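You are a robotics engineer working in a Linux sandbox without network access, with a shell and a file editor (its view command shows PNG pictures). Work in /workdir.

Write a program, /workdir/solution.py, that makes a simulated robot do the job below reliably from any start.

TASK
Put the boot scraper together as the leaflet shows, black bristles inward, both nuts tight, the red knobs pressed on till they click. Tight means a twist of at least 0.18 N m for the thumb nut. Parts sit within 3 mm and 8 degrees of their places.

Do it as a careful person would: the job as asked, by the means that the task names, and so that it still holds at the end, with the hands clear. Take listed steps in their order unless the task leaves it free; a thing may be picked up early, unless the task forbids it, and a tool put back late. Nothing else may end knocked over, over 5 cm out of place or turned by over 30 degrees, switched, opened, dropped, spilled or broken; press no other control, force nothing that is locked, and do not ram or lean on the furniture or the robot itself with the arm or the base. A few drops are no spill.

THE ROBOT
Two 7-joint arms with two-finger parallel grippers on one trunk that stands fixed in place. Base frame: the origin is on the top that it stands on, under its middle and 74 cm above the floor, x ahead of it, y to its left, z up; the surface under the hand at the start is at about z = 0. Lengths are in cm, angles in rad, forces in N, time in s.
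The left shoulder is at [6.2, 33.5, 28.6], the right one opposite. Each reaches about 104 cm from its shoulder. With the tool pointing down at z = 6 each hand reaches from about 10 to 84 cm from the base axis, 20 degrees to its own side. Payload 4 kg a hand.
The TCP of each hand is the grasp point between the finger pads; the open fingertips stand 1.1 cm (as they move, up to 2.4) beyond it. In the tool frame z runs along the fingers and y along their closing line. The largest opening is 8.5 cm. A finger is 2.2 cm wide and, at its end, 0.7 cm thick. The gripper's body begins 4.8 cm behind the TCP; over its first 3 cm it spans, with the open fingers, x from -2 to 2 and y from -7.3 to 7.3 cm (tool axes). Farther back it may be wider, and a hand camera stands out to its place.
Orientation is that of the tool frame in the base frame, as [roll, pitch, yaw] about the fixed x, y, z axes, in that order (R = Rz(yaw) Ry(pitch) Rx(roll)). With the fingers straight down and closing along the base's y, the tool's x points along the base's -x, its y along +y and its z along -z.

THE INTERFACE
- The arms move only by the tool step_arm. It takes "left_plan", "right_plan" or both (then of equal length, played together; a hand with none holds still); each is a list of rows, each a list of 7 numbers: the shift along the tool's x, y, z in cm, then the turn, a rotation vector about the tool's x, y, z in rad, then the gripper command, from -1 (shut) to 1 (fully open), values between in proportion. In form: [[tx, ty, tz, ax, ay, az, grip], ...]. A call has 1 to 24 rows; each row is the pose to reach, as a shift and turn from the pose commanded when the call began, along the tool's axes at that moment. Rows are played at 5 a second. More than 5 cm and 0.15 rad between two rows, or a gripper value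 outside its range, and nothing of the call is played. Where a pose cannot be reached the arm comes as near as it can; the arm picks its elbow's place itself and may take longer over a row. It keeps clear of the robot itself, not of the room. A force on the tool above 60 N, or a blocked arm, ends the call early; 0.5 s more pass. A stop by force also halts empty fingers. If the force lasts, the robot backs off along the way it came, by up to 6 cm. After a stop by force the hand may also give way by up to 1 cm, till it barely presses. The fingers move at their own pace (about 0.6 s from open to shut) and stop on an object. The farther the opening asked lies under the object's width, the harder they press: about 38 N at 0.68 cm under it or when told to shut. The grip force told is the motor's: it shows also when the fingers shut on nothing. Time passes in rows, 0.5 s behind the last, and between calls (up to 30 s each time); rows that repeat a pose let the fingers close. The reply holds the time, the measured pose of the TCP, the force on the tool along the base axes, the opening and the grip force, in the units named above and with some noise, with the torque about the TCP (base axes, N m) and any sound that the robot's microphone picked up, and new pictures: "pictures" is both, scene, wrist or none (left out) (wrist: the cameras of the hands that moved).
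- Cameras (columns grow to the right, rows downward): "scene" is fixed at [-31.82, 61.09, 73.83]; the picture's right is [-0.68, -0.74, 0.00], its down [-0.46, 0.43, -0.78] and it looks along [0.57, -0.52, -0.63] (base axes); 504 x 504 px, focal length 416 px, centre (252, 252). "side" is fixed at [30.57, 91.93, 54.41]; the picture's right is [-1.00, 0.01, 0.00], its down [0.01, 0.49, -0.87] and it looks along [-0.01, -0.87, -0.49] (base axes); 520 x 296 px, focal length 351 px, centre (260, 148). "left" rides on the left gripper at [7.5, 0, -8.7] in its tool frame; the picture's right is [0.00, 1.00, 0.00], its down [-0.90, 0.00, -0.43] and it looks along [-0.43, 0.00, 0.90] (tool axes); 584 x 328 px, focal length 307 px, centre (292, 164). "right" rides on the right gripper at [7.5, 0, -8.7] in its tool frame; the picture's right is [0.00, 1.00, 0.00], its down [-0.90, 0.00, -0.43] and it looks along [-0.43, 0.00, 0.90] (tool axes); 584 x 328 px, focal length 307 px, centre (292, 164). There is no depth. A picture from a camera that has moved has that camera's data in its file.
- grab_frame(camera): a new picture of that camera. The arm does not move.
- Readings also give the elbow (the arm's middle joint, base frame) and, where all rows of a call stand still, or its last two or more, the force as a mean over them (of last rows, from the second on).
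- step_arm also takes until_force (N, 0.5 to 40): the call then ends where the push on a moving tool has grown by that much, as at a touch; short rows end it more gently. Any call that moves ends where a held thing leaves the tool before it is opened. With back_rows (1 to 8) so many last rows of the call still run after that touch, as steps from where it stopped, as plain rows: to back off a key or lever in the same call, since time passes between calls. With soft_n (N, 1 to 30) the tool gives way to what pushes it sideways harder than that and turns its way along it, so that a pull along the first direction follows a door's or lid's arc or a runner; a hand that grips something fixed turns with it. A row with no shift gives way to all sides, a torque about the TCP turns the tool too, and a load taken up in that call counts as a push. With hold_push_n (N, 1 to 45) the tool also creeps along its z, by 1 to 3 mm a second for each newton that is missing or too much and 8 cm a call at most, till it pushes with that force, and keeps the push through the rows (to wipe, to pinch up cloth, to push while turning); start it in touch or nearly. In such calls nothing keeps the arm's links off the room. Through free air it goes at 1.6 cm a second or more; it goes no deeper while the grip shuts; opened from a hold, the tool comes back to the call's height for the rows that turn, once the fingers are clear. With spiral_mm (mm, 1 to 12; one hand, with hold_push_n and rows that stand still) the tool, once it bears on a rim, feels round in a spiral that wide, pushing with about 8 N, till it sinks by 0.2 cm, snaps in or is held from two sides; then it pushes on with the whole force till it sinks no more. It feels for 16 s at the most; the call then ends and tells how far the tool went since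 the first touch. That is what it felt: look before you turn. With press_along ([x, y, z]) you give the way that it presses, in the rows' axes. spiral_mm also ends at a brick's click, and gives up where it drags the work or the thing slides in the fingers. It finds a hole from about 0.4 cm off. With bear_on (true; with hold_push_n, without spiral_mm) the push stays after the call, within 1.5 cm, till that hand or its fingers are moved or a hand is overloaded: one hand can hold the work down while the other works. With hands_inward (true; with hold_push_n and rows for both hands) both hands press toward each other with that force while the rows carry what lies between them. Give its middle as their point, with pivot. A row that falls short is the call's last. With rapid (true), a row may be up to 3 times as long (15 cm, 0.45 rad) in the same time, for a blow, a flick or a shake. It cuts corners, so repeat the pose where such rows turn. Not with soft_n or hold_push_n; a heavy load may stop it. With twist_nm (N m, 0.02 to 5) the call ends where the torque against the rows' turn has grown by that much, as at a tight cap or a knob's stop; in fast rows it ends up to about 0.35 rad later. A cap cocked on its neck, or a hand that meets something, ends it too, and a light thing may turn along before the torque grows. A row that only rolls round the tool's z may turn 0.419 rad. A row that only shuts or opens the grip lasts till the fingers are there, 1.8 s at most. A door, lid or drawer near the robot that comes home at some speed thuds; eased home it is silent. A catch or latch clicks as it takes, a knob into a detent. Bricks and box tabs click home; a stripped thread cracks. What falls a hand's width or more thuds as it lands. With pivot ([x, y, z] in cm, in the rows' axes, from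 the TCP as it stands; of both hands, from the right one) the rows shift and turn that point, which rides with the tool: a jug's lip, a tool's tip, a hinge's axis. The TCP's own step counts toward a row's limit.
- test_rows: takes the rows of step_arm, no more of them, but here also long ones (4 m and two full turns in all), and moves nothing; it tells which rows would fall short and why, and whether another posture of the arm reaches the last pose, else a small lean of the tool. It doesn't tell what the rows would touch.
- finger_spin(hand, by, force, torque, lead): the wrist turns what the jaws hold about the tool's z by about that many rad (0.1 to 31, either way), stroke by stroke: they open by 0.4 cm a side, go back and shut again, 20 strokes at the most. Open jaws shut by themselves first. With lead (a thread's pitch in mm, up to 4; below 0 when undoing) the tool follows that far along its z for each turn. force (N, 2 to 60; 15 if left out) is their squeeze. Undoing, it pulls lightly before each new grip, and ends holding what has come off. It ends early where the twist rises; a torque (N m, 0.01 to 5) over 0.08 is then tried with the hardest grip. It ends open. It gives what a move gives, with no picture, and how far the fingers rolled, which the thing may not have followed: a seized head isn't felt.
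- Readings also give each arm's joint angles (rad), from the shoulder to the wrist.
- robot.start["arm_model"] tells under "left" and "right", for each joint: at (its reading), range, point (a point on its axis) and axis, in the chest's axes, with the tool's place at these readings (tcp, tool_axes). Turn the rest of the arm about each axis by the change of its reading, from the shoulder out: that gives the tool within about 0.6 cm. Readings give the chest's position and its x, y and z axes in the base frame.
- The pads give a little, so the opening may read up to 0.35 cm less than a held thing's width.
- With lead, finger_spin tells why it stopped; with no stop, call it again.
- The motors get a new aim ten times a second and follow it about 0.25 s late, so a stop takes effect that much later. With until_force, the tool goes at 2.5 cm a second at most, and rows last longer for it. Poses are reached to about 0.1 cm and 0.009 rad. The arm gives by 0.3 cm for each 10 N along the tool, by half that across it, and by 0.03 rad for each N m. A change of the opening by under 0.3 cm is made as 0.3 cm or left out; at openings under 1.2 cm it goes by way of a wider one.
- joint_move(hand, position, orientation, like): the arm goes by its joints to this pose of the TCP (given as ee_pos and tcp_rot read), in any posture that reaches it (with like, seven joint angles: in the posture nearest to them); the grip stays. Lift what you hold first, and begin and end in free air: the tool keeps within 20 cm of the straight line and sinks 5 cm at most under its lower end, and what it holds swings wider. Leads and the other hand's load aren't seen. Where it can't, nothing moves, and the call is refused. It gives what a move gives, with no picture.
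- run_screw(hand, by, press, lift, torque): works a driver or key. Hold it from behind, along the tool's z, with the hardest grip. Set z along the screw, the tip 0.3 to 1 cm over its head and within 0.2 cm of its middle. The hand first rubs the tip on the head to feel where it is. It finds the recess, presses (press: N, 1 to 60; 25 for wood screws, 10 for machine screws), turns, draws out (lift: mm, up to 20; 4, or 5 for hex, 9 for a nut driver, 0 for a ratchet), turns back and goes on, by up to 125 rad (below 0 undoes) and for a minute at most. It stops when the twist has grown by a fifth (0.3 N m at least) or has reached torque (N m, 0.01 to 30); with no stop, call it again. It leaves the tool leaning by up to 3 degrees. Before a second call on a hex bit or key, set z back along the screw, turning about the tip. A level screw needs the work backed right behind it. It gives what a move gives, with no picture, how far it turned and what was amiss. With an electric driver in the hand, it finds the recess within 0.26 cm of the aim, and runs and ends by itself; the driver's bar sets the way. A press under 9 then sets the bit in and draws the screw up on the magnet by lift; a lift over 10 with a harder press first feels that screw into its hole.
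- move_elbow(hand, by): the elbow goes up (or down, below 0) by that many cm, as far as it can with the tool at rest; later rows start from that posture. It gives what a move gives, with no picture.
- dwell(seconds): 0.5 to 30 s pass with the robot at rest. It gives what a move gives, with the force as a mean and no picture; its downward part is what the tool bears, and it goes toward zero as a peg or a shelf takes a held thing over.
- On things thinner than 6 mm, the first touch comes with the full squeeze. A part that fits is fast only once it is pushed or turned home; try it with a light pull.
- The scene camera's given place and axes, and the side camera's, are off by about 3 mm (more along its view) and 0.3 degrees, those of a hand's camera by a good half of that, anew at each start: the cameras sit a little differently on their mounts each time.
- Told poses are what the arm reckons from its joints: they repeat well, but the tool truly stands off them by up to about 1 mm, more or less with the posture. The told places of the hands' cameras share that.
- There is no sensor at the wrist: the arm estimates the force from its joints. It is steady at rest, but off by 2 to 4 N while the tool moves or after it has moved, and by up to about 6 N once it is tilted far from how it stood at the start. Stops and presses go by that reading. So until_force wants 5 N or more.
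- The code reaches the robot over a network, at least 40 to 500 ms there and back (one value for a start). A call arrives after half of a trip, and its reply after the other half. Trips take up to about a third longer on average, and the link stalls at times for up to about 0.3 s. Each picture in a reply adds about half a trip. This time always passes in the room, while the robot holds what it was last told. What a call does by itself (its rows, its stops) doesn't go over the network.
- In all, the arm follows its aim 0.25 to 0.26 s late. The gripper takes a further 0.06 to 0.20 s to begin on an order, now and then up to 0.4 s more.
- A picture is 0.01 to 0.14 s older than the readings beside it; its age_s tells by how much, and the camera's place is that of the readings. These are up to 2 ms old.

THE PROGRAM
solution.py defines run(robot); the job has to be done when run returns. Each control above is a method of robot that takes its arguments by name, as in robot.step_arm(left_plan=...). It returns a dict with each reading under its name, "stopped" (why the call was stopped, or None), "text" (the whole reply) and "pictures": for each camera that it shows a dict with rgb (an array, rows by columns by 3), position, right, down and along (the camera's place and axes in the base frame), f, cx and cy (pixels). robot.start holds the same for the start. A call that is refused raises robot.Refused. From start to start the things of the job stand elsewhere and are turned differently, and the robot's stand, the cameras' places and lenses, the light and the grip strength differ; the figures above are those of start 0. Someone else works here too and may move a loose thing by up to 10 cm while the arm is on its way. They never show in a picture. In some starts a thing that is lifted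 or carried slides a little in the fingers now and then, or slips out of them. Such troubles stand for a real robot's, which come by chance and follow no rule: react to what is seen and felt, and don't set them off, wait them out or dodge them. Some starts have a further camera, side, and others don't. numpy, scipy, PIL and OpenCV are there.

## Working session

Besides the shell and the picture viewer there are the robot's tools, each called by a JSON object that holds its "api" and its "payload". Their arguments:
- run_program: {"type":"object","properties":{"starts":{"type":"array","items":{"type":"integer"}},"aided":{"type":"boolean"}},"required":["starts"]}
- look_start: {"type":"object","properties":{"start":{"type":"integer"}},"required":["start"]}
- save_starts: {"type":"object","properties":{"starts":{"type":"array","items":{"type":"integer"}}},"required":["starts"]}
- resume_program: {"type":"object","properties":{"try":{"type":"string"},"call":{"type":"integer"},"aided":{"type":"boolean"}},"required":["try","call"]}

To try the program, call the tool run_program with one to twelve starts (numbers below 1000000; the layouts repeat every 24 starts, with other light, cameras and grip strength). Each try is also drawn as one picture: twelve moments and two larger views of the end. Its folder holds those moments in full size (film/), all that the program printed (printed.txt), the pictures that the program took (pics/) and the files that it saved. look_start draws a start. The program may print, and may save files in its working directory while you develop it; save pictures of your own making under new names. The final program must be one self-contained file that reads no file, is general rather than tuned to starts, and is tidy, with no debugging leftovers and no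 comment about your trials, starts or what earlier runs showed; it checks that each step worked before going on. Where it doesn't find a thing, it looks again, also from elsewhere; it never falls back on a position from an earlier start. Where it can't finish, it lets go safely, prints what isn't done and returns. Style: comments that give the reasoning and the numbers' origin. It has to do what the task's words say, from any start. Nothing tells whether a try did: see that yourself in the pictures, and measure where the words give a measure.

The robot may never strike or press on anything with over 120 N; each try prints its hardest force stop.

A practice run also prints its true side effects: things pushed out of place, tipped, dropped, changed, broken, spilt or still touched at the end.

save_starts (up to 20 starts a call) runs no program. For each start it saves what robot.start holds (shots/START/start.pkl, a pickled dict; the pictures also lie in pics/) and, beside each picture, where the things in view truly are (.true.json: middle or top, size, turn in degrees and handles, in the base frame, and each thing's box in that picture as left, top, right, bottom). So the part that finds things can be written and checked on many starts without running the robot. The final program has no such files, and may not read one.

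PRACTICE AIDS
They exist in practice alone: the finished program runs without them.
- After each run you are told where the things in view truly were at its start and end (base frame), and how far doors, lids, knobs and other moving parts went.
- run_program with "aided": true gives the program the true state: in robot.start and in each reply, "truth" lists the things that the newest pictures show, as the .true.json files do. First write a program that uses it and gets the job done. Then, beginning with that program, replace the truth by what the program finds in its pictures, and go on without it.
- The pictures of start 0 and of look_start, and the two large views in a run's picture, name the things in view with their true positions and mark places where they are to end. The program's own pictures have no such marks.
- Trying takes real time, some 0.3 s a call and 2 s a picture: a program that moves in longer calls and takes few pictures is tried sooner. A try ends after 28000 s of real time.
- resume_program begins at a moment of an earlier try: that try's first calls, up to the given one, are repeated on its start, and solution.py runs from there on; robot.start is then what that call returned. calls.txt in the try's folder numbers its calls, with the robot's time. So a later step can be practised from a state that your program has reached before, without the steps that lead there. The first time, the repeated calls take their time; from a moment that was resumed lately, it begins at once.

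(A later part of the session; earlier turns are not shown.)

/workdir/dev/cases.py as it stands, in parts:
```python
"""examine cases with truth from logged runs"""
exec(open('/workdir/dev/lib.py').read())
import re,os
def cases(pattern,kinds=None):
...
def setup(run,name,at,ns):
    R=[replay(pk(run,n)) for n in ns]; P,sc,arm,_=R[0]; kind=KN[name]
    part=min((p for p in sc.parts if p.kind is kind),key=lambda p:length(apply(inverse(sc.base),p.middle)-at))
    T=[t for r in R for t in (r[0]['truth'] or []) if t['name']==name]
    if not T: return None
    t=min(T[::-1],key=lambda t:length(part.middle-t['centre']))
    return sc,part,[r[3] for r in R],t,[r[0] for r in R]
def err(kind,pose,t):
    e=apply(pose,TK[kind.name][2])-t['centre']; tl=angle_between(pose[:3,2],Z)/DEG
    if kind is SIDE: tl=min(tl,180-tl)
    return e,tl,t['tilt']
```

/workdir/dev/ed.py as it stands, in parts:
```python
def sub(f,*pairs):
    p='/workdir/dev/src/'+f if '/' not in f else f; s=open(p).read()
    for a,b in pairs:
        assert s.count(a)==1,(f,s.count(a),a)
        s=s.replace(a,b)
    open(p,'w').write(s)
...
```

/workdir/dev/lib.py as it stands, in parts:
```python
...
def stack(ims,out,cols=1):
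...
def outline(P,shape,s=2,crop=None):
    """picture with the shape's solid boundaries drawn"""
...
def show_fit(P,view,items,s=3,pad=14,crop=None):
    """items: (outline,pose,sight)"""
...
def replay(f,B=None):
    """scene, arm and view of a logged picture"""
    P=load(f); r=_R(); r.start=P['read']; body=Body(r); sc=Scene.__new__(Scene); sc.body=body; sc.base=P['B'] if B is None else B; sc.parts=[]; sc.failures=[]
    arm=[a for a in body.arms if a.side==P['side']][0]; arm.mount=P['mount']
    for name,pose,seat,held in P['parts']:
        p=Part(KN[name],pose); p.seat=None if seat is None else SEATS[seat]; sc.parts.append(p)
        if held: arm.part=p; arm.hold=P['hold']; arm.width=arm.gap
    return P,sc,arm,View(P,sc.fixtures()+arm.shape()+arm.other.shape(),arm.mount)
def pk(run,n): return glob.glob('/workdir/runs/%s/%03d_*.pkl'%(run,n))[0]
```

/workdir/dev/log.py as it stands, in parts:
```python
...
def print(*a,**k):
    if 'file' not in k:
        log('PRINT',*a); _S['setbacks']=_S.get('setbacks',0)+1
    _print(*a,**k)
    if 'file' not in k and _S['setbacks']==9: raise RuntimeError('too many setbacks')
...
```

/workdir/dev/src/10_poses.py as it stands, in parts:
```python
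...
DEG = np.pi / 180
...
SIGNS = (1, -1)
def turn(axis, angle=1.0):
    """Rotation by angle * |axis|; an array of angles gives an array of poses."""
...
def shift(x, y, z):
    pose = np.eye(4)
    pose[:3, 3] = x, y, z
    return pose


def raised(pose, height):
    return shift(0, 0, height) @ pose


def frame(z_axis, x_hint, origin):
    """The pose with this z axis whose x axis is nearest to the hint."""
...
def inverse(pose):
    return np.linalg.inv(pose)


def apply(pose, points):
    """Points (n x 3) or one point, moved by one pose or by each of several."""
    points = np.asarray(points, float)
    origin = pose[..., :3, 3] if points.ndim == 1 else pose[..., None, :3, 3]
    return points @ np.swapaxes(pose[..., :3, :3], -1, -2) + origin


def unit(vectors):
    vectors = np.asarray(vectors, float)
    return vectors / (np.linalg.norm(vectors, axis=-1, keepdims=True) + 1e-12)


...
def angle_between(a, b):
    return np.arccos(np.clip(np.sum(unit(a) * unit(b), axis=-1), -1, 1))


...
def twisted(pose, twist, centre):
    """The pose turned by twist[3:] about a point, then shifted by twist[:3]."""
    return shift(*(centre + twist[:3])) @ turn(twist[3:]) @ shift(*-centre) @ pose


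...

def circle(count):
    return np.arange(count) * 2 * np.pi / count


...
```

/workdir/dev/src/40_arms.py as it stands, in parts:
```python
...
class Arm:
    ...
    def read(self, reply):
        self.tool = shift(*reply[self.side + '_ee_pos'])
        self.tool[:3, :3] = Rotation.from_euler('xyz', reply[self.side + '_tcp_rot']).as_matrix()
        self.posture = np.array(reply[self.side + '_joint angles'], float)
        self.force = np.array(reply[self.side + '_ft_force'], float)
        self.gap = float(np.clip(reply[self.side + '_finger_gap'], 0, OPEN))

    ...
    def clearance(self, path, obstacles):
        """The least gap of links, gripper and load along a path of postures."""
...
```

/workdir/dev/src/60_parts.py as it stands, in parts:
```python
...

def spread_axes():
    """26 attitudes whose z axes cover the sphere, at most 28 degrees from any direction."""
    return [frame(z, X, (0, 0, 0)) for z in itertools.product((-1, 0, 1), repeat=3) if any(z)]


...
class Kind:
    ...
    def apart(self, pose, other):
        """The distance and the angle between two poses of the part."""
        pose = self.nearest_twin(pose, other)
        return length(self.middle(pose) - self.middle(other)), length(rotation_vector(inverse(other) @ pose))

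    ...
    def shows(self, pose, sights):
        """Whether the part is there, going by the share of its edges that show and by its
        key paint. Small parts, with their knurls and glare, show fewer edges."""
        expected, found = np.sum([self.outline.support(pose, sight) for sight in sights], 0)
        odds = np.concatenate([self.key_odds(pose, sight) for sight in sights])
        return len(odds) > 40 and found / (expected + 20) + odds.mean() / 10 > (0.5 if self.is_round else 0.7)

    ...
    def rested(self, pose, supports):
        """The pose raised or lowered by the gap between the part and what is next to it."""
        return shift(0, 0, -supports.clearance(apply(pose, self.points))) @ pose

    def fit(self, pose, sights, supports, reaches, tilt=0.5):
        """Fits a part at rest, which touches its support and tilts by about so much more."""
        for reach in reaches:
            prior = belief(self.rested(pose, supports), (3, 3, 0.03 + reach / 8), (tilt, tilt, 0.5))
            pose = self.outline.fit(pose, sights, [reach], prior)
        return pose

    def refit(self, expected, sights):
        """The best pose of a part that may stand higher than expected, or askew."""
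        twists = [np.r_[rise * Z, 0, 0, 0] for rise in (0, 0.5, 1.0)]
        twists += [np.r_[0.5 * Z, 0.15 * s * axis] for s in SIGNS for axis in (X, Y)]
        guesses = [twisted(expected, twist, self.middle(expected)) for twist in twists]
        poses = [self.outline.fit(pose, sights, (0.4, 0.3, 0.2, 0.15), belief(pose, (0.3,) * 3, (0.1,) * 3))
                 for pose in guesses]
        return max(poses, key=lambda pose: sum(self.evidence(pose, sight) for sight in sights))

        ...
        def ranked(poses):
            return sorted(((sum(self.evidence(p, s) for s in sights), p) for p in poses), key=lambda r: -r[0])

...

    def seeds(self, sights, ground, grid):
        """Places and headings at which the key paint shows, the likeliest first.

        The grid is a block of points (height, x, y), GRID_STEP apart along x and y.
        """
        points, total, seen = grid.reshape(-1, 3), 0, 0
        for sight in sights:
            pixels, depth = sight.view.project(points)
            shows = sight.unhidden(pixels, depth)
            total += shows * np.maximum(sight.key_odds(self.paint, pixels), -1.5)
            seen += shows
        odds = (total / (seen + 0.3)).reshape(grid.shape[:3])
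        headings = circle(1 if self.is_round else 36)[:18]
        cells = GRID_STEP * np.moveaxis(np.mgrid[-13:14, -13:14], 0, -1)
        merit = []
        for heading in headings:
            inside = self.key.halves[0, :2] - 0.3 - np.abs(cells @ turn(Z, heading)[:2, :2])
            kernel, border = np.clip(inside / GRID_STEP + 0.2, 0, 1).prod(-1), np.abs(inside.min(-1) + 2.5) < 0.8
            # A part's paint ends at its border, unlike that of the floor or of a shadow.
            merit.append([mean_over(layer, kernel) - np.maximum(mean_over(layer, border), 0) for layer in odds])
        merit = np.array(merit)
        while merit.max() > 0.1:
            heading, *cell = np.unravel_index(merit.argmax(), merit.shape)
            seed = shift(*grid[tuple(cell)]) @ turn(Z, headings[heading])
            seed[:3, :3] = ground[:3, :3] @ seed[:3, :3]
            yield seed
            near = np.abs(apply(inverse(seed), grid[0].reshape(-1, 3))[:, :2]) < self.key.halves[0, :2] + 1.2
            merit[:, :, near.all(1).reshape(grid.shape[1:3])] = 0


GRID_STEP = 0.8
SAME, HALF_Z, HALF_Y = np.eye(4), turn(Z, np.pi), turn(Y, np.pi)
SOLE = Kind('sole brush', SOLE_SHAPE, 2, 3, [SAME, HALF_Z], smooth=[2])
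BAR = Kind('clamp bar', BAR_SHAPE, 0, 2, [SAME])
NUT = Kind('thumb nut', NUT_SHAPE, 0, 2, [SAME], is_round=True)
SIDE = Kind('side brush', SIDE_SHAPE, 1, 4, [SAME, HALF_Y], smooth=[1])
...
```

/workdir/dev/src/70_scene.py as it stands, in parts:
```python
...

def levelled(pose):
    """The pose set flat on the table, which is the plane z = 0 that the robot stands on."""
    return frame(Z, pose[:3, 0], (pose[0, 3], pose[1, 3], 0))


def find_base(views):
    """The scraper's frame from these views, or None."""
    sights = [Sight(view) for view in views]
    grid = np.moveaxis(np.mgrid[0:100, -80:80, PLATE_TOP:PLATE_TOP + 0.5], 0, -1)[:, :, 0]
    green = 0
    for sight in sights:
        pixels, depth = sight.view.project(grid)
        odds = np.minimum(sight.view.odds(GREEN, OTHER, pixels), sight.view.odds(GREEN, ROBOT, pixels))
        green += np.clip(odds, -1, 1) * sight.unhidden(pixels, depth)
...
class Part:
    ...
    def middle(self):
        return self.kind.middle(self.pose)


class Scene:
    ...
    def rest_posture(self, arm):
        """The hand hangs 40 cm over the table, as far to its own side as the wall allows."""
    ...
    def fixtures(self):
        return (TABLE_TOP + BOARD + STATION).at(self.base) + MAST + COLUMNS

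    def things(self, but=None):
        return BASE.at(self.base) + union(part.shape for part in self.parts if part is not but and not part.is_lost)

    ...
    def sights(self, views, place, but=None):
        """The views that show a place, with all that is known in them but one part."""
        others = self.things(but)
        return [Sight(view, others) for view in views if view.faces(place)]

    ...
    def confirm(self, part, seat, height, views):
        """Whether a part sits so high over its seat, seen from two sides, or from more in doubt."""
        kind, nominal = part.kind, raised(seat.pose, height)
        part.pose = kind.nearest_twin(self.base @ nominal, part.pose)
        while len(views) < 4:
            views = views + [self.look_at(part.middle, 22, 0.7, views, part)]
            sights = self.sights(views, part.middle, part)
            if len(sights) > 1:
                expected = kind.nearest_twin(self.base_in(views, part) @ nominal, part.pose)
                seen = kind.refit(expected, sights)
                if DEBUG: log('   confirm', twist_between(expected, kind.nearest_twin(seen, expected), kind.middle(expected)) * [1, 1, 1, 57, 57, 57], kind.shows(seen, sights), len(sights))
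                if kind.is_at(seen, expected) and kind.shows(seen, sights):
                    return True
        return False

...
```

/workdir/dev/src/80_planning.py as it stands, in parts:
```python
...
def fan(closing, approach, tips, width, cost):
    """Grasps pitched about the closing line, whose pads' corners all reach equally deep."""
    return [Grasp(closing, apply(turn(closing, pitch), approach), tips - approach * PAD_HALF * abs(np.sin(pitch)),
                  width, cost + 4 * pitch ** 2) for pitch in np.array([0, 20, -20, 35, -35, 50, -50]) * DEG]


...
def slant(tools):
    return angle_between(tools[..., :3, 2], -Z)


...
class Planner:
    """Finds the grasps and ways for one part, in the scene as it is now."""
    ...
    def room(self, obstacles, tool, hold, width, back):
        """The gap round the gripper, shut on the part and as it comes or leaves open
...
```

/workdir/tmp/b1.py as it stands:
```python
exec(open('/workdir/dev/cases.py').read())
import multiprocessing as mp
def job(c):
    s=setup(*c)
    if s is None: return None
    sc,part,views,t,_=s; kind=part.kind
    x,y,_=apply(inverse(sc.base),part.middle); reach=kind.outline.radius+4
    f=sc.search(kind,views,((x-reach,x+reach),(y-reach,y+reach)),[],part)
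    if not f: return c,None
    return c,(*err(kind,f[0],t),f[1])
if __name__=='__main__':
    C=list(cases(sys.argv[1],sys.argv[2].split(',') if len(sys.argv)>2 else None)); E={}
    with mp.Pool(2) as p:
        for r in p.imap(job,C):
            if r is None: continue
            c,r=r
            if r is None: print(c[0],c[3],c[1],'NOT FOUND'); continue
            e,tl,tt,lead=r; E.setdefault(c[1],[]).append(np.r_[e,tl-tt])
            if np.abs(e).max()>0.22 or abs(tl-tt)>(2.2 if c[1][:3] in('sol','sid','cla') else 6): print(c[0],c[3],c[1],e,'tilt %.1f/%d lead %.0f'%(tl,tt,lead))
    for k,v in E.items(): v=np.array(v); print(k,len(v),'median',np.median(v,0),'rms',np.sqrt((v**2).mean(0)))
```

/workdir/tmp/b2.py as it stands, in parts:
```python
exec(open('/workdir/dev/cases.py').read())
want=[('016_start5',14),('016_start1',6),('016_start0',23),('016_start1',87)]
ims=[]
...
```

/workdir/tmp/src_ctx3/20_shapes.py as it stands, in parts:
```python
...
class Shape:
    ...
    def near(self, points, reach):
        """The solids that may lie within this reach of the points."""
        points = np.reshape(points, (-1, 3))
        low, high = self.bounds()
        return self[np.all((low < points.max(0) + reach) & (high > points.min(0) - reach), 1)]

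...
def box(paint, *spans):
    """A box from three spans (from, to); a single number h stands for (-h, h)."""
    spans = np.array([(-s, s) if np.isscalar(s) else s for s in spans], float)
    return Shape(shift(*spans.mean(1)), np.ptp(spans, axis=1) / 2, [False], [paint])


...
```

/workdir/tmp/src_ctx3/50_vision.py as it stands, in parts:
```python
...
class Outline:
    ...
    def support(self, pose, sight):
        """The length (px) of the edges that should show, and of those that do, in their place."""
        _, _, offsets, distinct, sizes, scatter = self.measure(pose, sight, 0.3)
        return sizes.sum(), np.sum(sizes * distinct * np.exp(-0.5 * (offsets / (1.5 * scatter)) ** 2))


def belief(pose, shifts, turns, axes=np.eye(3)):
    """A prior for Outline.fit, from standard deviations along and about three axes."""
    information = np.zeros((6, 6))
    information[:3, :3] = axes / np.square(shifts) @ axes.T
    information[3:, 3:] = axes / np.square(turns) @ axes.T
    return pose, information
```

View /workdir/tmp/o.png

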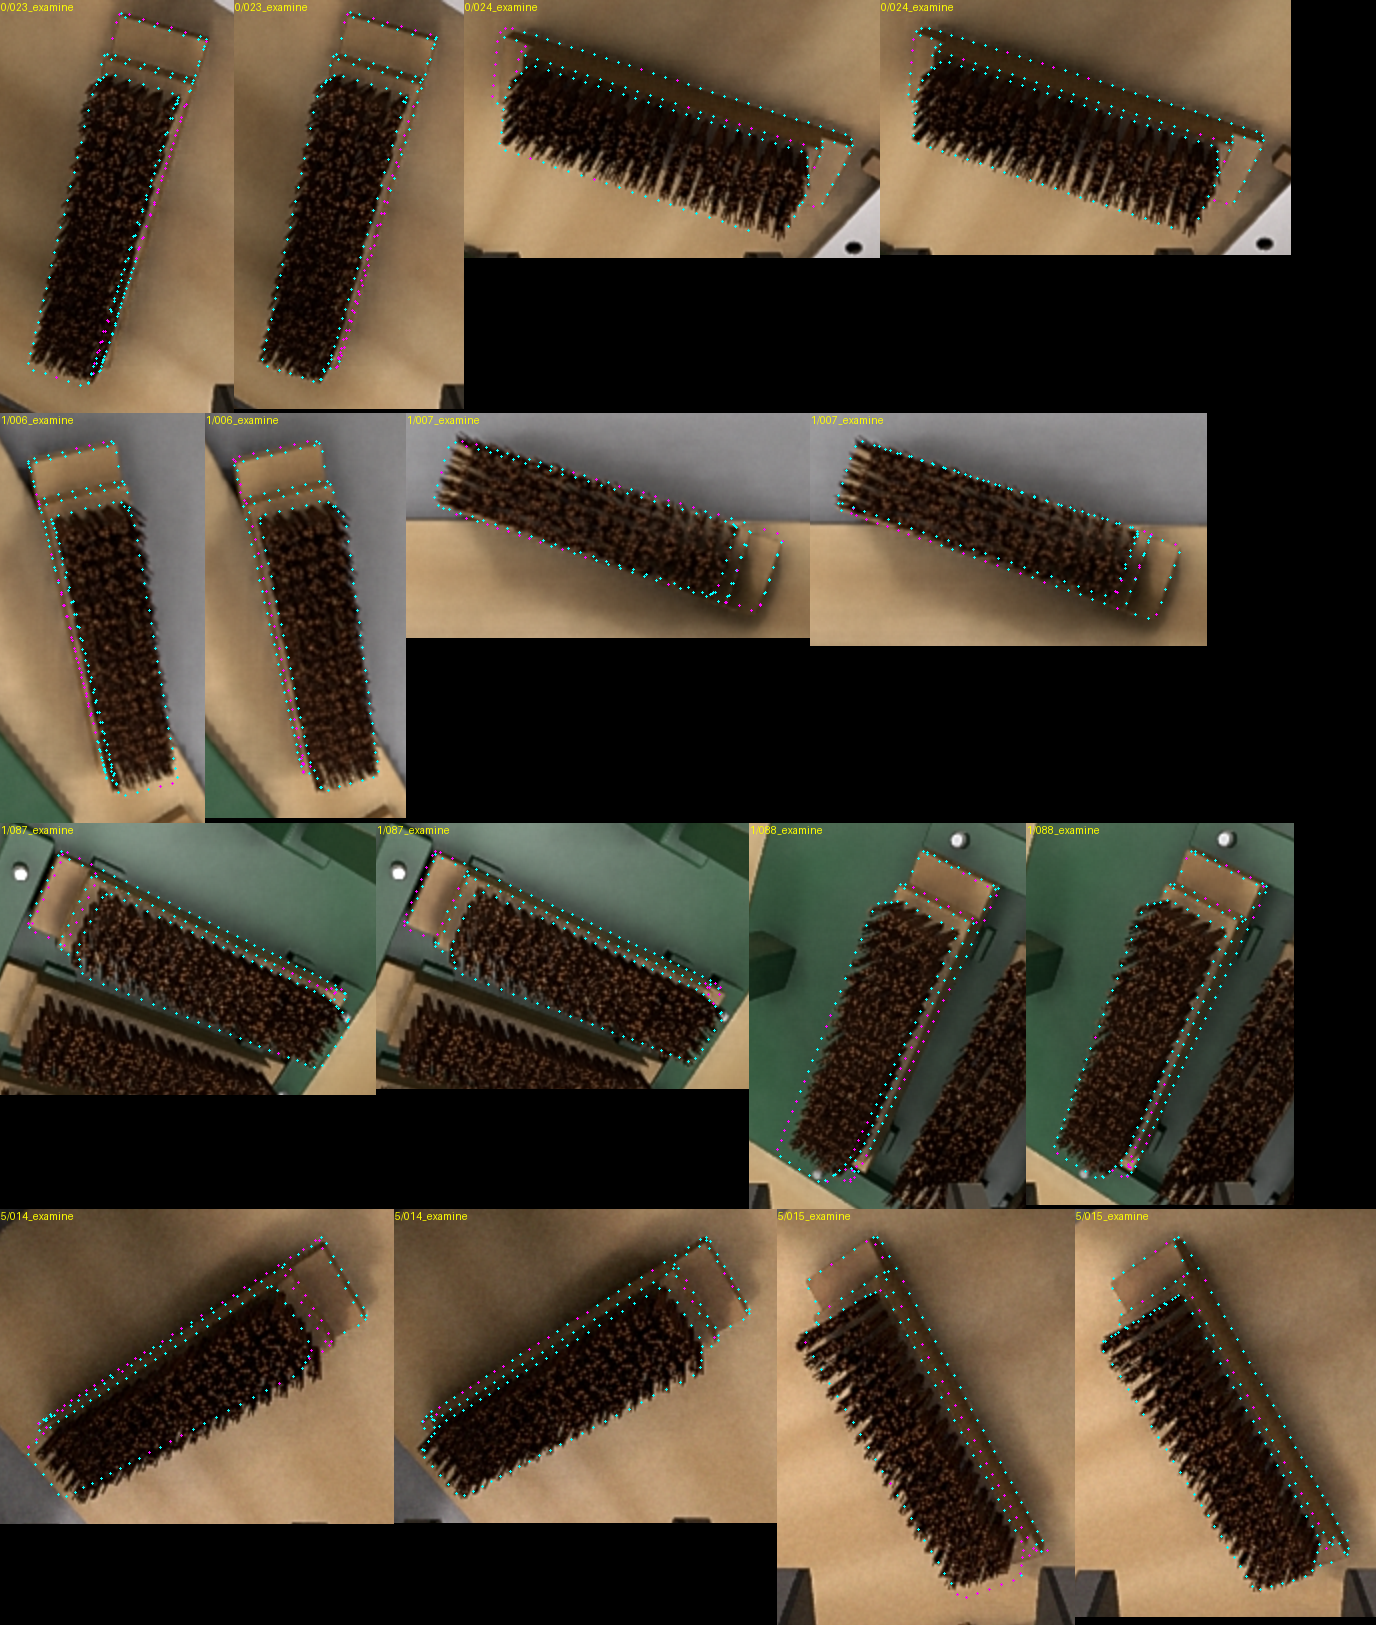

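```bash
cd /workdir; rm -rf tmp/src_ctx4; cp -r dev/src tmp/src_ctx4; python3 - <<'E'
exec(open('/workdir/dev/ed.py').read())
f='dev/src/60_parts.py'
s=open(f).read()
a=s.index("    def refit(self, expected, sights):"); b=s.index("    def seeds(self, sights, ground, grid):")
new='''    def ranked(self, poses, sights):
        """Pairs of evidence and pose, the best first."""
        return sorted(((sum(self.evidence(pose, sight) for sight in sights), pose) for pose in poses),
                      key=lambda result: -result[0])

    def refit(self, expected, sights):
        """The best pose, from two sides or more, of a part that may be higher or lower than expected, or askew."""
        twists = [np.r_[rise * Z, 0, 0, 0] for rise in (-0.5, 0, 0.5, 1.0)]
        twists += [np.r_[rise * Z, 0.12 * s * axis] for rise in (0, 0.5) for s in SIGNS for axis in (X, Y)]
        guesses = [twisted(expected, twist, self.middle(expected)) for twist in twists]
        return self.ranked((self.outline.fit(pose, sights, FINE, belief(pose, (0.3,) * 3, (0.1,) * 3))
                            for pose in guesses), sights)[0]

    def polish(self, pose, sights, supports):
        """Further fits of a long part. Its edges run side by side, and one is easily taken for the
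        next, so they start from places round it, and from the tilts of a part on the board's edge."""
        axes = flattened(pose, self.middle(pose))
        along, across = levelled(pose)[:3, :2].T
        shifts = [0 * X] + [s * d for s in SIGNS for d in (0.6 * along, 1.2 * along, 0.5 * across)]
        level = self.ranked((self.fit(shift(*d) @ axes, sights, supports, FINE, 0.001) for d in shifts), sights)
        guesses = [pose] + [twisted(pose, np.r_[0, 0, 0, s * tilt * axis], self.middle(pose))
                            for tilt in (0.12, 0.24) for s in SIGNS for axis in (along, across)]
        tilted = self.ranked((self.fit(self.rested(guess, supports), sights, supports, (0.7, *FINE))
                              for guess in guesses), sights)
        if len(sights) > 1:
            tilted.append(self.refit(pose, sights))
        # More freedom always fits a little better, so a tilt has to earn 1 % more.
        return level + [(0.99 * evidence, pose) for evidence, pose in tilted]

    def identify(self, seed, sights, supports):
        """The pose near a seed that the pictures bear out best, and its lead in evidence
        over the best pose that lies another way up."""
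        supports = supports.near(seed[:3, 3], 14)
        guesses = [self.rested(self.rested(seed @ attitude @ shift(*-self.key.poses[0, :3, 3]), supports), supports)
                   for attitude in self.attitudes]
        if self.is_round:
            results = self.ranked((self.fit(pose, sights, supports, (0.8, 0.5, 0.3)) for pose in guesses), sights)
            guesses = []
            for _, pose in results:
                if all(self.apart(pose, other)[1] > 0.3 for other in guesses):
                    guesses.append(pose)
            results = self.ranked((self.fit(pose, sights, supports, FINE) for pose in guesses[:5]), sights)
        else:
            # Held level at first, the fit can't be led astray by bristles.
            results = self.ranked((self.fit(pose, sights, supports, (1.5, 1.0, 0.6, 0.4), 0.001)
                                   for pose in guesses), sights)
            for _ in range(3):
                evidence, best = results[0]
                results = sorted(results + self.polish(best, sights, supports), key=lambda result: -result[0])
                if results[0][0] - evidence < 0.02 * abs(evidence):
                    break
        evidence, best = results[0]
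        rivals = [e for e, pose in results if self.apart(pose, best)[1] > 0.6]
        return best, evidence - max(rivals + [0])

'''
s=s[:a]+new+s[b:]
s=s.replace("GRID_STEP = 0.8\nSAME","SAME").replace("def spread_axes():","GRID_STEP = 0.8\nFINE = (0.4, 0.3, 0.2, 0.15)  # how far each round of a fine fit looks for edges\n\n\ndef spread_axes():")
open(f,'w').write(s)
f='dev/src/70_scene.py'
s=open(f).read()
a=s.index("def levelled(pose):"); b=s.index("def find_base(views):")
s=s[:a]+s[b:]
s=s.replace("seen = kind.refit(expected, sights)","seen = kind.refit(expected, sights)[1]")
open(f,'w').write(s)
sub('dev/src/10_poses.py',("def circle(count):",'''def levelled(pose):
    """The pose set flat on the table, which is the plane z = 0 that the robot stands on."""
    return frame(Z, pose[:3, 0], (pose[0, 3], pose[1, 3], 0))


def flattened(pose, centre):
    """The pose turned about a point till the steepest of its axes is plumb."""
    axis = pose[:3, np.abs(pose[2, :3]).argmax()]
    axis = axis * np.sign(axis[2])
    return twisted(pose, np.r_[0, 0, 0, unit(np.cross(axis, Z)) * angle_between(axis, Z)], centre)


def circle(count):'''))
E
export OMP_NUM_THREADS=1; time python3 tmp/b1.py '01[3-6]_*' sole,side,clamp
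```

```text
013_start3 [13, 14] sole brush [-0.008  0.057 -0.239] tilt 0.1/0 lead 883
013_start4 [73, 74] sole brush NOT FOUND
013_start4 [283, 284] sole brush [-0.052  0.075 -0.245] tilt 1.0/0 lead 789
016_start1 [39, 40] sole brush [ 0.074 -0.04   0.325] tilt 25.5/14 lead 894
016_start1 [51, 52] sole brush [ 0.095 -0.088  0.4  ] tilt 25.6/14 lead 836
sole brush 145 median [-0.008  0.032 -0.076  0.122] rms [0.042 0.056 0.11  1.441]
clamp bar 57 median [-0.033  0.066 -0.139  0.19 ] rms [0.053 0.074 0.137 0.315]
side brush 28 median [-0.011  0.023 -0.066  0.059] rms [0.037 0.056 0.068 0.273]
real	2m5.414s
user	4m7.860s
sys	0m0.415s
```

```bash
cd /workdir; cat > tmp/b3.py <<'E'
exec(open('/workdir/dev/cases.py').read())
want=[('013_start4',73),('016_start1',39)]
ims=[]
for c in cases('01[36]_*',['sole']):
    if (c[0],c[3][0]) not in want: continue
    sc,part,views,t,Ps=setup(*c); kind=part.kind
    S=sc.sights(views,part.middle,part); seed=shift(*apply(part.pose,kind.key.poses[0,:3,3]))@turn(Z,np.arctan2(part.pose[1,0],part.pose[0,0]))
    f=kind.identify(seed,S,sc.supports(part))
    print(c,t,err(kind,f[0],t),kind.shows(f[0],S),(sc.fixtures()+sc.things(part)).clearance(apply(f[0],kind.points)),inverse(sc.base)@f[0],[np.round(kind.outline.support(f[0],s)) for s in S])
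    for P,v,s in zip(Ps,views,S): ims.append(show_fit(P,v,[(kind.outline,f[0],s)],s=3,pad=40))
stack(ims,'tmp/o.png',2)
E
python3 tmp/b3.py
```

```text
('013_start4', 'sole brush', array([-6.9, 23.7,  3.1]), [73, 74]) {'name': 'sole brush', 'centre': [27.1, 25.0, 3.4], 'size': [3.2, 14.9, 4.4], 'yaw': -90.0, 'tilt': 0, 'foot_top_z': [1.2, 5.6]} (array([-0.022,  0.074, -0.169]), np.float64(1.2040517319091848), 0) True -1.0670935573075124 [[ 1.    -0.015  0.007 -6.962]
 [ 0.015  0.999  0.038 23.696]
 [-0.008 -0.038  0.999  0.25 ]
 [ 0.     0.     0.     1.   ]] [array([804., 691.]), array([568., 495.])]
('016_start1', 'sole brush', array([-0.1, -5.1,  5.4]), [39, 40]) {'name': 'sole brush', 'centre': [45.9, -3.9, 5.4], 'size': [3.2, 14.9, 4.4], 'yaw': 3.0, 'tilt': 14, 'foot_top_z': [2.4, 8.4]} (array([ 0.074, -0.039,  0.316]), np.float64(25.657475655172377), 14) True 0.1507855921847885 [[ 0.997 -0.053  0.048 -0.118]
 [ 0.027  0.902  0.43  -5.854]
 [-0.066 -0.428  0.901  3.733]
 [ 0.     0.     0.     1.   ]] [array([838., 634.]), array([1001.,  702.])]
```

View /workdir/tmp/o.png

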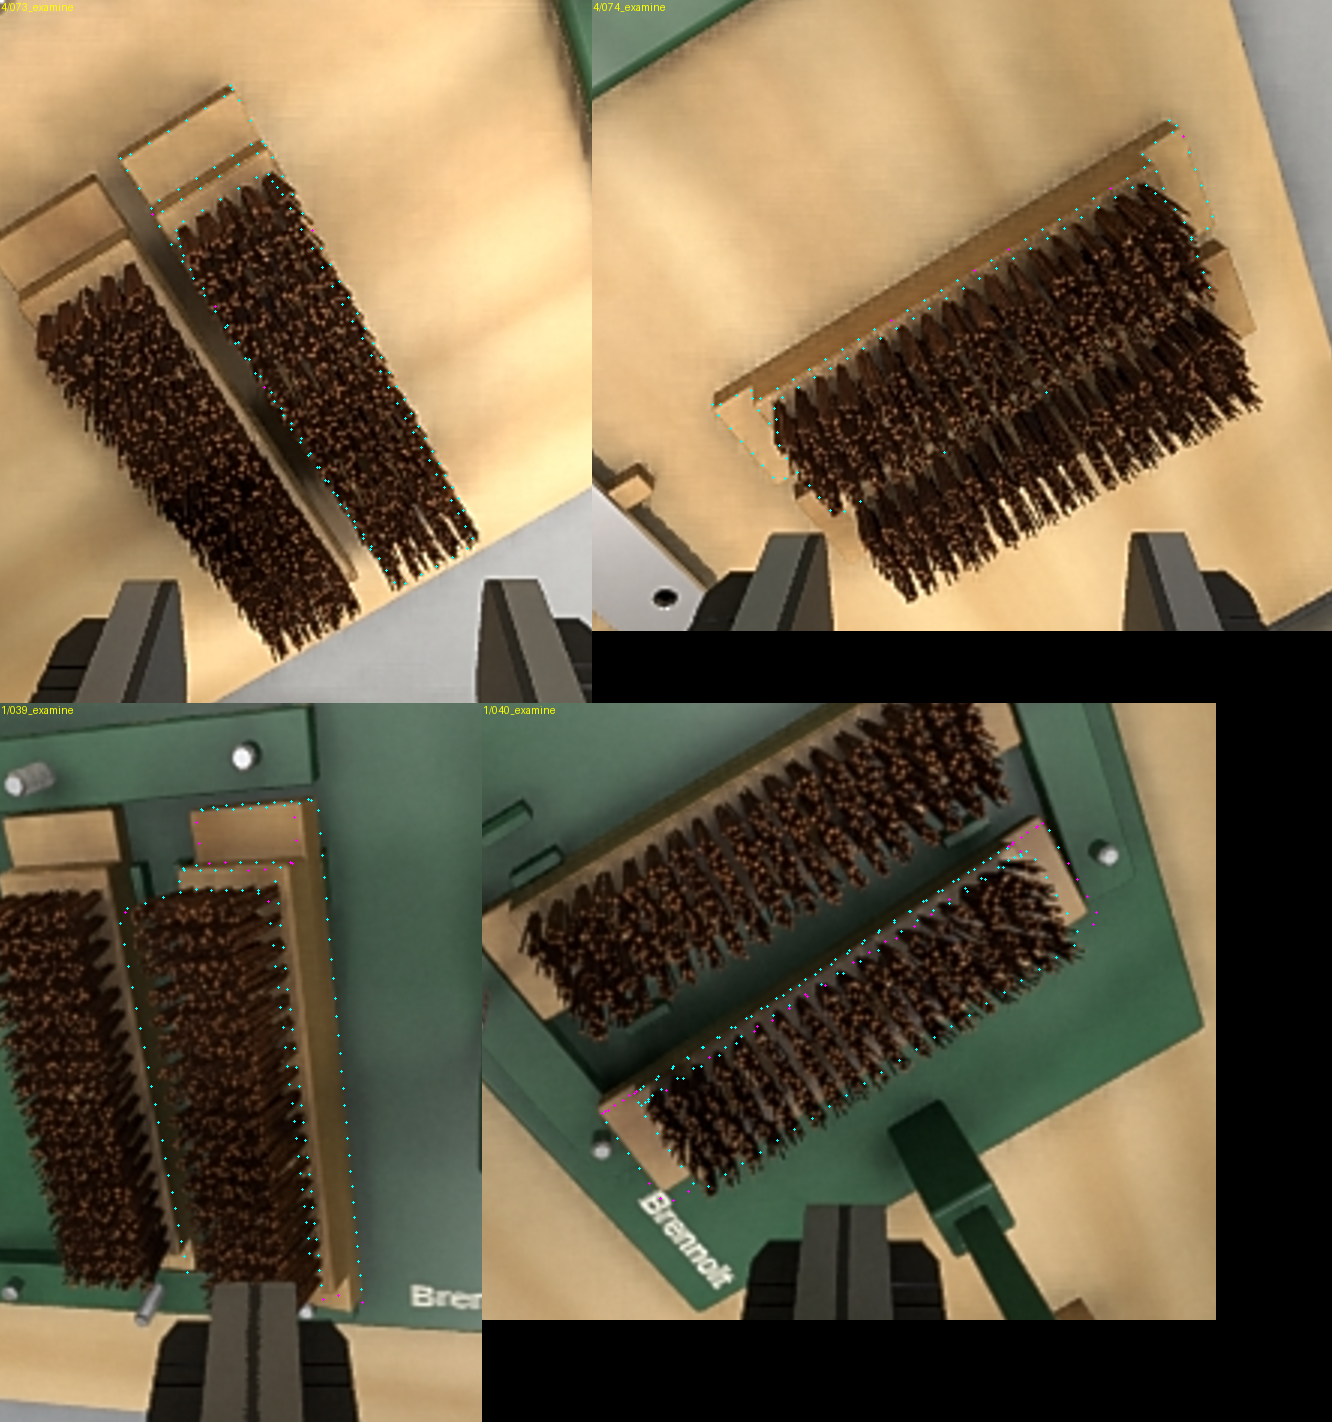

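```bash
cd /workdir; cat > tmp/b4.py <<'E'
exec(open('/workdir/dev/cases.py').read())
for c in cases('016_start1',['sole']):
    if c[3][0] not in (39,51): continue
    sc,part,views,t,Ps=setup(*c); kind=part.kind
    S=sc.sights(views,part.middle,part); seed=shift(*apply(part.pose,kind.key.poses[0,:3,3]))@turn(Z,np.arctan2(part.pose[1,0],part.pose[0,0]))
    f=kind.identify(seed,S,sc.supports(part))[0]
    for a in (0,.1,.2,.3,.4):
      for dz in (0,-0.3):
        p=twisted(f,np.r_[0,0,dz,f[:3,0]*a*np.sign(-f[2,1])],kind.middle(f)); q=kind.outline.fit(p,S,FINE,belief(p,(.3,)*3,(.1,)*3))
        print(a,dz,round(angle_between(p[:3,2],Z)/DEG),err(kind,q,t),[round(kind.evidence(q,s)) for s in S],[np.round(kind.outline.support(q,s)) for s in S])
E
python3 tmp/b4.py | sed 's/np.float64//g; s/array//g' | cut -c1-160
```

```text
0 0 26 (([ 0.082, -0.08 ,  0.304]), (26.18999117327104), 14) [1093, 782] [([843., 635.]), ([1000.,  701.])]
0 -0.3 26 (([ 0.082, -0.08 ,  0.306]), (26.17186574235166), 14) [1093, 783] [([843., 635.]), ([1001.,  705.])]
0.1 0 20 (([ 0.083, -0.082,  0.308]), (26.142248678042414), 14) [1095, 782] [([843., 635.]), ([1001.,  704.])]
0.1 -0.3 20 (([ 0.082, -0.082,  0.307]), (26.131568952082414), 14) [1093, 782] [([843., 637.]), ([1001.,  702.])]
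0.2 0 14 (([ 0.081, -0.081,  0.308]), (26.042441291703703), 14) [1094, 782] [([843., 637.]), ([1001.,  702.])]
0.2 -0.3 14 (([-0.009, -0.042,  0.129]), (17.821628846597818), 14) [1099, 729] [([862., 599.]), ([844., 542.])]
0.3 0 9 (([ 0.069, -0.083,  0.325]), (24.590436901188816), 14) [1118, 755] [([845., 661.]), ([860., 576.])]
0.3 -0.3 9 (([-0.084, -0.026,  0.004]), (14.02606574382124), 14) [1147, 716] [([863., 772.]), ([849., 649.])]
0.4 0 5 (([-0.008, -0.05 ,  0.124]), (16.90538557454825), 14) [1105, 718] [([863., 594.]), ([851., 559.])]
0.4 -0.3 5 (([-0.084, -0.026,  0.005]), (14.012309382202464), 14) [1147, 717] [([863., 772.]), ([849., 652.])]
0 0 26 (([ 0.1  , -0.118,  0.386]), (26.185526188594757), 14) [736, 1104] [([952., 693.]), ([932., 665.])]
0 -0.3 26 (([ 0.102, -0.118,  0.386]), (26.188733803035557), 14) [734, 1103] [([952., 688.]), ([932., 667.])]
0.1 0 20 (([ 0.098, -0.119,  0.388]), (26.073007516483543), 14) [738, 1102] [([952., 699.]), ([932., 664.])]
0.1 -0.3 20 (([ 0.099, -0.118,  0.386]), (26.07677716581526), 14) [736, 1102] [([952., 693.]), ([932., 662.])]
0.2 0 15 (([ 0.099, -0.119,  0.39 ]), (25.961357233850933), 14) [737, 1104] [([952., 694.]), ([933., 665.])]
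0.2 -0.3 15 (([ 0.073, -0.103,  0.304]), (21.5052425706912), 14) [695, 1118] [([807., 483.]), ([928., 644.])]
0.3 0 9 (([ 0.046, -0.098,  0.272]), (19.89576713801293), 14) [688, 1104] [([807., 506.]), ([928., 613.])]
0.3 -0.3 9 (([-0.074, -0.051,  0.056]), (14.212211188997419), 14) [672, 1166] [([816., 618.]), ([923., 801.])]
0.4 0 5 (([ 0.059, -0.104,  0.293]), (20.170404822833497), 14) [684, 1099] [([807., 498.]), ([929., 606.])]
0.4 -0.3 5 (([-0.074, -0.051,  0.055]), (14.120185166785145), 14) [673, 1165] [([816., 616.]), ([923., 804.])]
```

```bash
cd /workdir; ls dev tmp | tr '\n' ' '; cat dev/fake.py | head -70; cat tmp/p1.py; cat dev/ed.py
```

```text
dev: build.sh cases.py d1.py d2.py dimfit.py e1.py e2.py e3.py e30.py e4.py e5.py e6.py e7.py e8.py ed.py fake.py fit_base.py fit_parts.py lib.py log.py src viz.py xlib.py  tmp: a.png a0.txt a1.py a1.txt a2.py b.png b1.py b2.py b3.py b4.py basepar.json col.pkl col.py col2.py colA.pkl crops.py fit_0.pkl fit_1.pkl fit_14.pkl fit_18.pkl fit_2.pkl fit_22.pkl fit_23.pkl fit_5.pkl fit_6.pkl fit_7.pkl lay.py mont.py o.png o1 o1.txt o2 p1.py p2.py p3.py q1.py q2.py q3.py s1.py s2.py sheet.py src_ctx3 src_ctx4 t1.py t10.py t11.py t2.py t3.py t4.py t5.py t6.py t7.py t8.py t9.py v.png v1.py w # kinematic stand-in for the robot, to catch errors offline
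from lib import *
class Fake:
    class Refused(Exception): pass
    def __init__(s,n):
        s.start=start(n); s.start['truth']=truths(n); s.s=dict(s.start); s.calls=0
    def _set(s,h,T,q,dt):
        s.s=dict(s.s); s.s[h+'_ee_pos']=T[:3,3].tolist(); s.s[h+'_tcp_rot']=Rotation.from_matrix(T[:3,:3]).as_euler('xyz').tolist(); s.s[h+'_joint angles']=list(q); s.s['time']+=dt; s.s['stopped']=None; s.calls+=1
        return s.s
    def joint_move(s,hand,position,orientation,like):
        q=np.array(like); return s._set(hand,forward(hand,q)[2],q,effort(np.array(s.s[hand+'_joint angles']),q))
    def step_arm(s,left_plan=None,right_plan=None,**k):
        for h,p in(('left',left_plan),('right',right_plan)):
            if not p: continue
            assert len(p)<=24
            P=np.vstack([np.zeros(7),p]); assert length(np.diff(P[:,:3],axis=0)).max()<=5.001
            T0=tool_pose(s.s,h); q=np.array(s.s[h+'_joint angles'])
            for r in p:
                T=T0@shift(*r[:3])@turn(r[3:6]); Q,c=postures(h,T[None]); c=c[0]+5*np.abs(Q[0]-q).max(1)
                if not np.isfinite(c.min()): print('   FAKE: out of reach')
                else: q=Q[0,c.argmin()]
            s._set(h,T,q,0.2*len(p)+0.6); s.s[h+'_finger_gap']=(p[-1][6]+1)/2*8.5
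        return s.s
    def test_rows(s,**k): return {'text':'every row is in reach'}
    def grab_frame(s,camera): return {'pictures':{camera:{}}}
import sys,time; sys.path.insert(0,'/workdir/dev')
from lib import *
from fake import Fake
import os
KN={k.name:k for k in KINDS}
def world(n):
    r=Fake(n); body=Body(r); T=truths(n); sc=Scene.__new__(Scene); sc.body=body; sc.base=true_base(T); sc.parts=[]; sc.failures=[]
    for a in body.arms: a.rest=sc.rest_posture(a)
    f='/workdir/tmp/fit_%d.pkl'%n; fits=pickle.load(open(f,'rb')) if os.path.exists(f) else []
    for t in T:
        if t['name'] in KN:
            k=KN[t['name']]; pose=true_pose(t)
            if t['tilt']>2:
                near=[p for nm,p in fits if nm==k.name and length(apply(p,TK[nm][2])-t['centre'])<1.5]
                if near: pose=near[0]
                else: # choose the tilt axis that rests best
                    c=np.array(t['centre']); sup=(TABLE_TOP+BOARD).at(sc.base)
                    pose=max((twisted(pose,np.r_[0,0,0,np.cos(a),np.sin(a),0]*t['tilt']*DEG,c) for a in circle(72)),key=lambda p:sup.clearance(apply(p,k.points)))
            sc.parts.append(Part(k,pose))
    return sc
def desc(g,w,sc):
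    return '%s slant %.0f open %.1f cost %.1f'%(w.arm.side[0],slant(w.tool)/DEG,w.opening-g.width,g.cost)
if __name__=='__main__':
  for n in map(int,sys.argv[1:]):
    sc=world(n); print('start',n,len(sc.parts))
    for seat in SEATS:
        parts=sorted(sc.loose(seat.kind),key=lambda p:-p.pose[2,2])
        if not parts: print('  none',seat.kind.name); continue
        part=parts[0]; line='  %s tilt %.0f:'%(part.kind.name[:6],angle_between(part.pose[:3,2],Z)/DEG); odd=False
        for k in range(5):
            t0=time.time(); pl=Planner(sc,part); r=pl.pick(seat)
            if r:
                g,w=r; c,w2=pl.to_seat(w.arm,g.pose,g.width,seat); line+=' '+desc(g,w,sc)+' > seat %.1f open %.1f (%.1fs)'%(c,w2.opening-g.width,time.time()-t0)
                odd|=c>4.5 or slant(w.tool)>.1 or time.time()-t0>4 or w.opening-g.width<1
                w.arm.posture=w2.posture; w.arm.other.posture=w.arm.other.rest; break
            odd=True; r=pl.pick()
            if not r:
                r=pl.shove()
                if not r: line+=' NO WAY (%.1fs)'%(time.time()-t0); break
                w,pose=r; line+=' shove %s slant %.0f by %s (%.1fs)\n        '%(w.arm.side,slant(w.tool)/DEG,(pose-part.pose)[:3,3],time.time()-t0); part.pose=pose; continue
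            g,w=r; c,(w2,settled)=pl.to_board(w.arm,g.pose,g.width)
            lean=angle_between((w2.tool@inverse(g.pose))[:3,2],settled[:3,2])/DEG
            line+=' '+desc(g,w,sc)+' > board %.1f slant %.0f lean %.0f at %s (%.1fs)\n        '%(c,slant(w2.tool)/DEG,lean,apply(inverse(sc.base),settled[:3,3])[:2].round(),time.time()-t0)
            part.pose=settled
        if odd: print(line)
        part.seat=seat; part.pose=sc.base@seat.pose
def sub(f,*pairs):
    p='/workdir/dev/src/'+f if '/' not in f else f; s=open(p).read()
    for a,b in pairs:
        assert s.count(a)==1,(f,s.count(a),a)
        s=s.replace(a,b)
    open(p,'w').write(s)
def between(f,a,b,new):
    """replace from the start of a up to (not including) b"""
    p='/workdir/dev/src/'+f if '/' not in f else f; s=open(p).read()
    assert s.count(a)==1,(f,s.count(a),a); i=s.index(a); j=s.index(b,i+len(a)) if b else len(s)
    open(p,'w').write(s[:i]+new+s[j:])
```

```bash
cd /workdir; cat > tmp/r1.py <<'E'
exec(open('/workdir/dev/lib.py').read())
P,sc,arm,v=replay(pk('016_start0',64))
for a in sc.body.arms: a.rest=sc.rest_posture(a)
pl=Planner(sc,arm.part); floor=box(PLANK,60,60,(-9,0))
for depth in (1.5,1.0,0.8):
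  for g in fan(Z,-Y,(-3,1.58-depth,2.18),4.36,0)[:4]:
    out=[]
    for lean in (25,28,30,32,34,36,40):
        pose=turn(X,lean*DEG); pose=raised(pose,-apply(pose,SOLE.points)[:,2].min()); tool=pose@g.pose
        out.append('%d:%.2f(%.0f)'%(lean,pl.room(floor,tool,g.pose,4.36,-4*tool[:3,2])[0],slant(tool)/DEG))
    print(depth,*out)
E
python3 tmp/r1.py
```

```text
1.5 25:-0.28(65) 28:-0.15(62) 30:-0.05(60) 32:0.04(58) 34:-0.06(56) 36:0.04(54) 40:0.24(50)
1.5 25:-0.34(67) 28:-0.11(64) 30:-0.02(62) 32:0.07(60) 34:-0.03(58) 36:0.07(56) 40:0.28(53)
1.5 25:-0.34(67) 28:-0.11(64) 30:-0.02(62) 32:0.07(60) 34:-0.03(58) 36:0.07(56) 40:0.28(53)
1.5 25:-0.62(70) 28:-0.30(67) 30:-0.09(66) 32:0.07(64) 34:-0.04(63) 36:0.06(61) 40:0.27(58)
1.0 25:-0.07(65) 28:0.09(62) 30:-0.01(60) 32:0.10(58) 34:0.22(56) 36:0.32(54) 40:0.47(50)
1.0 25:-0.13(67) 28:0.12(64) 30:0.02(62) 32:0.13(60) 34:0.25(58) 36:0.32(56) 40:0.47(53)
1.0 25:-0.13(67) 28:0.12(64) 30:0.02(62) 32:0.13(60) 34:0.25(58) 36:0.32(56) 40:0.47(53)
1.0 25:-0.41(70) 28:-0.06(67) 30:-0.05(66) 32:0.13(64) 34:0.24(63) 36:0.32(61) 40:0.47(58)
0.8 25:0.01(65) 28:-0.04(62) 30:0.09(60) 32:0.21(58) 34:0.32(56) 36:0.36(54) 40:0.49(50)
0.8 25:-0.04(67) 28:-0.01(64) 30:0.12(62) 32:0.24(60) 34:0.32(58) 36:0.39(56) 40:0.52(53)
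0.8 25:-0.04(67) 28:-0.01(64) 30:0.12(62) 32:0.24(60) 34:0.32(58) 36:0.39(56) 40:0.52(53)
0.8 25:-0.32(70) 28:0.03(67) 30:0.05(66) 32:0.23(64) 34:0.32(63) 36:0.38(61) 40:0.50(58)
```

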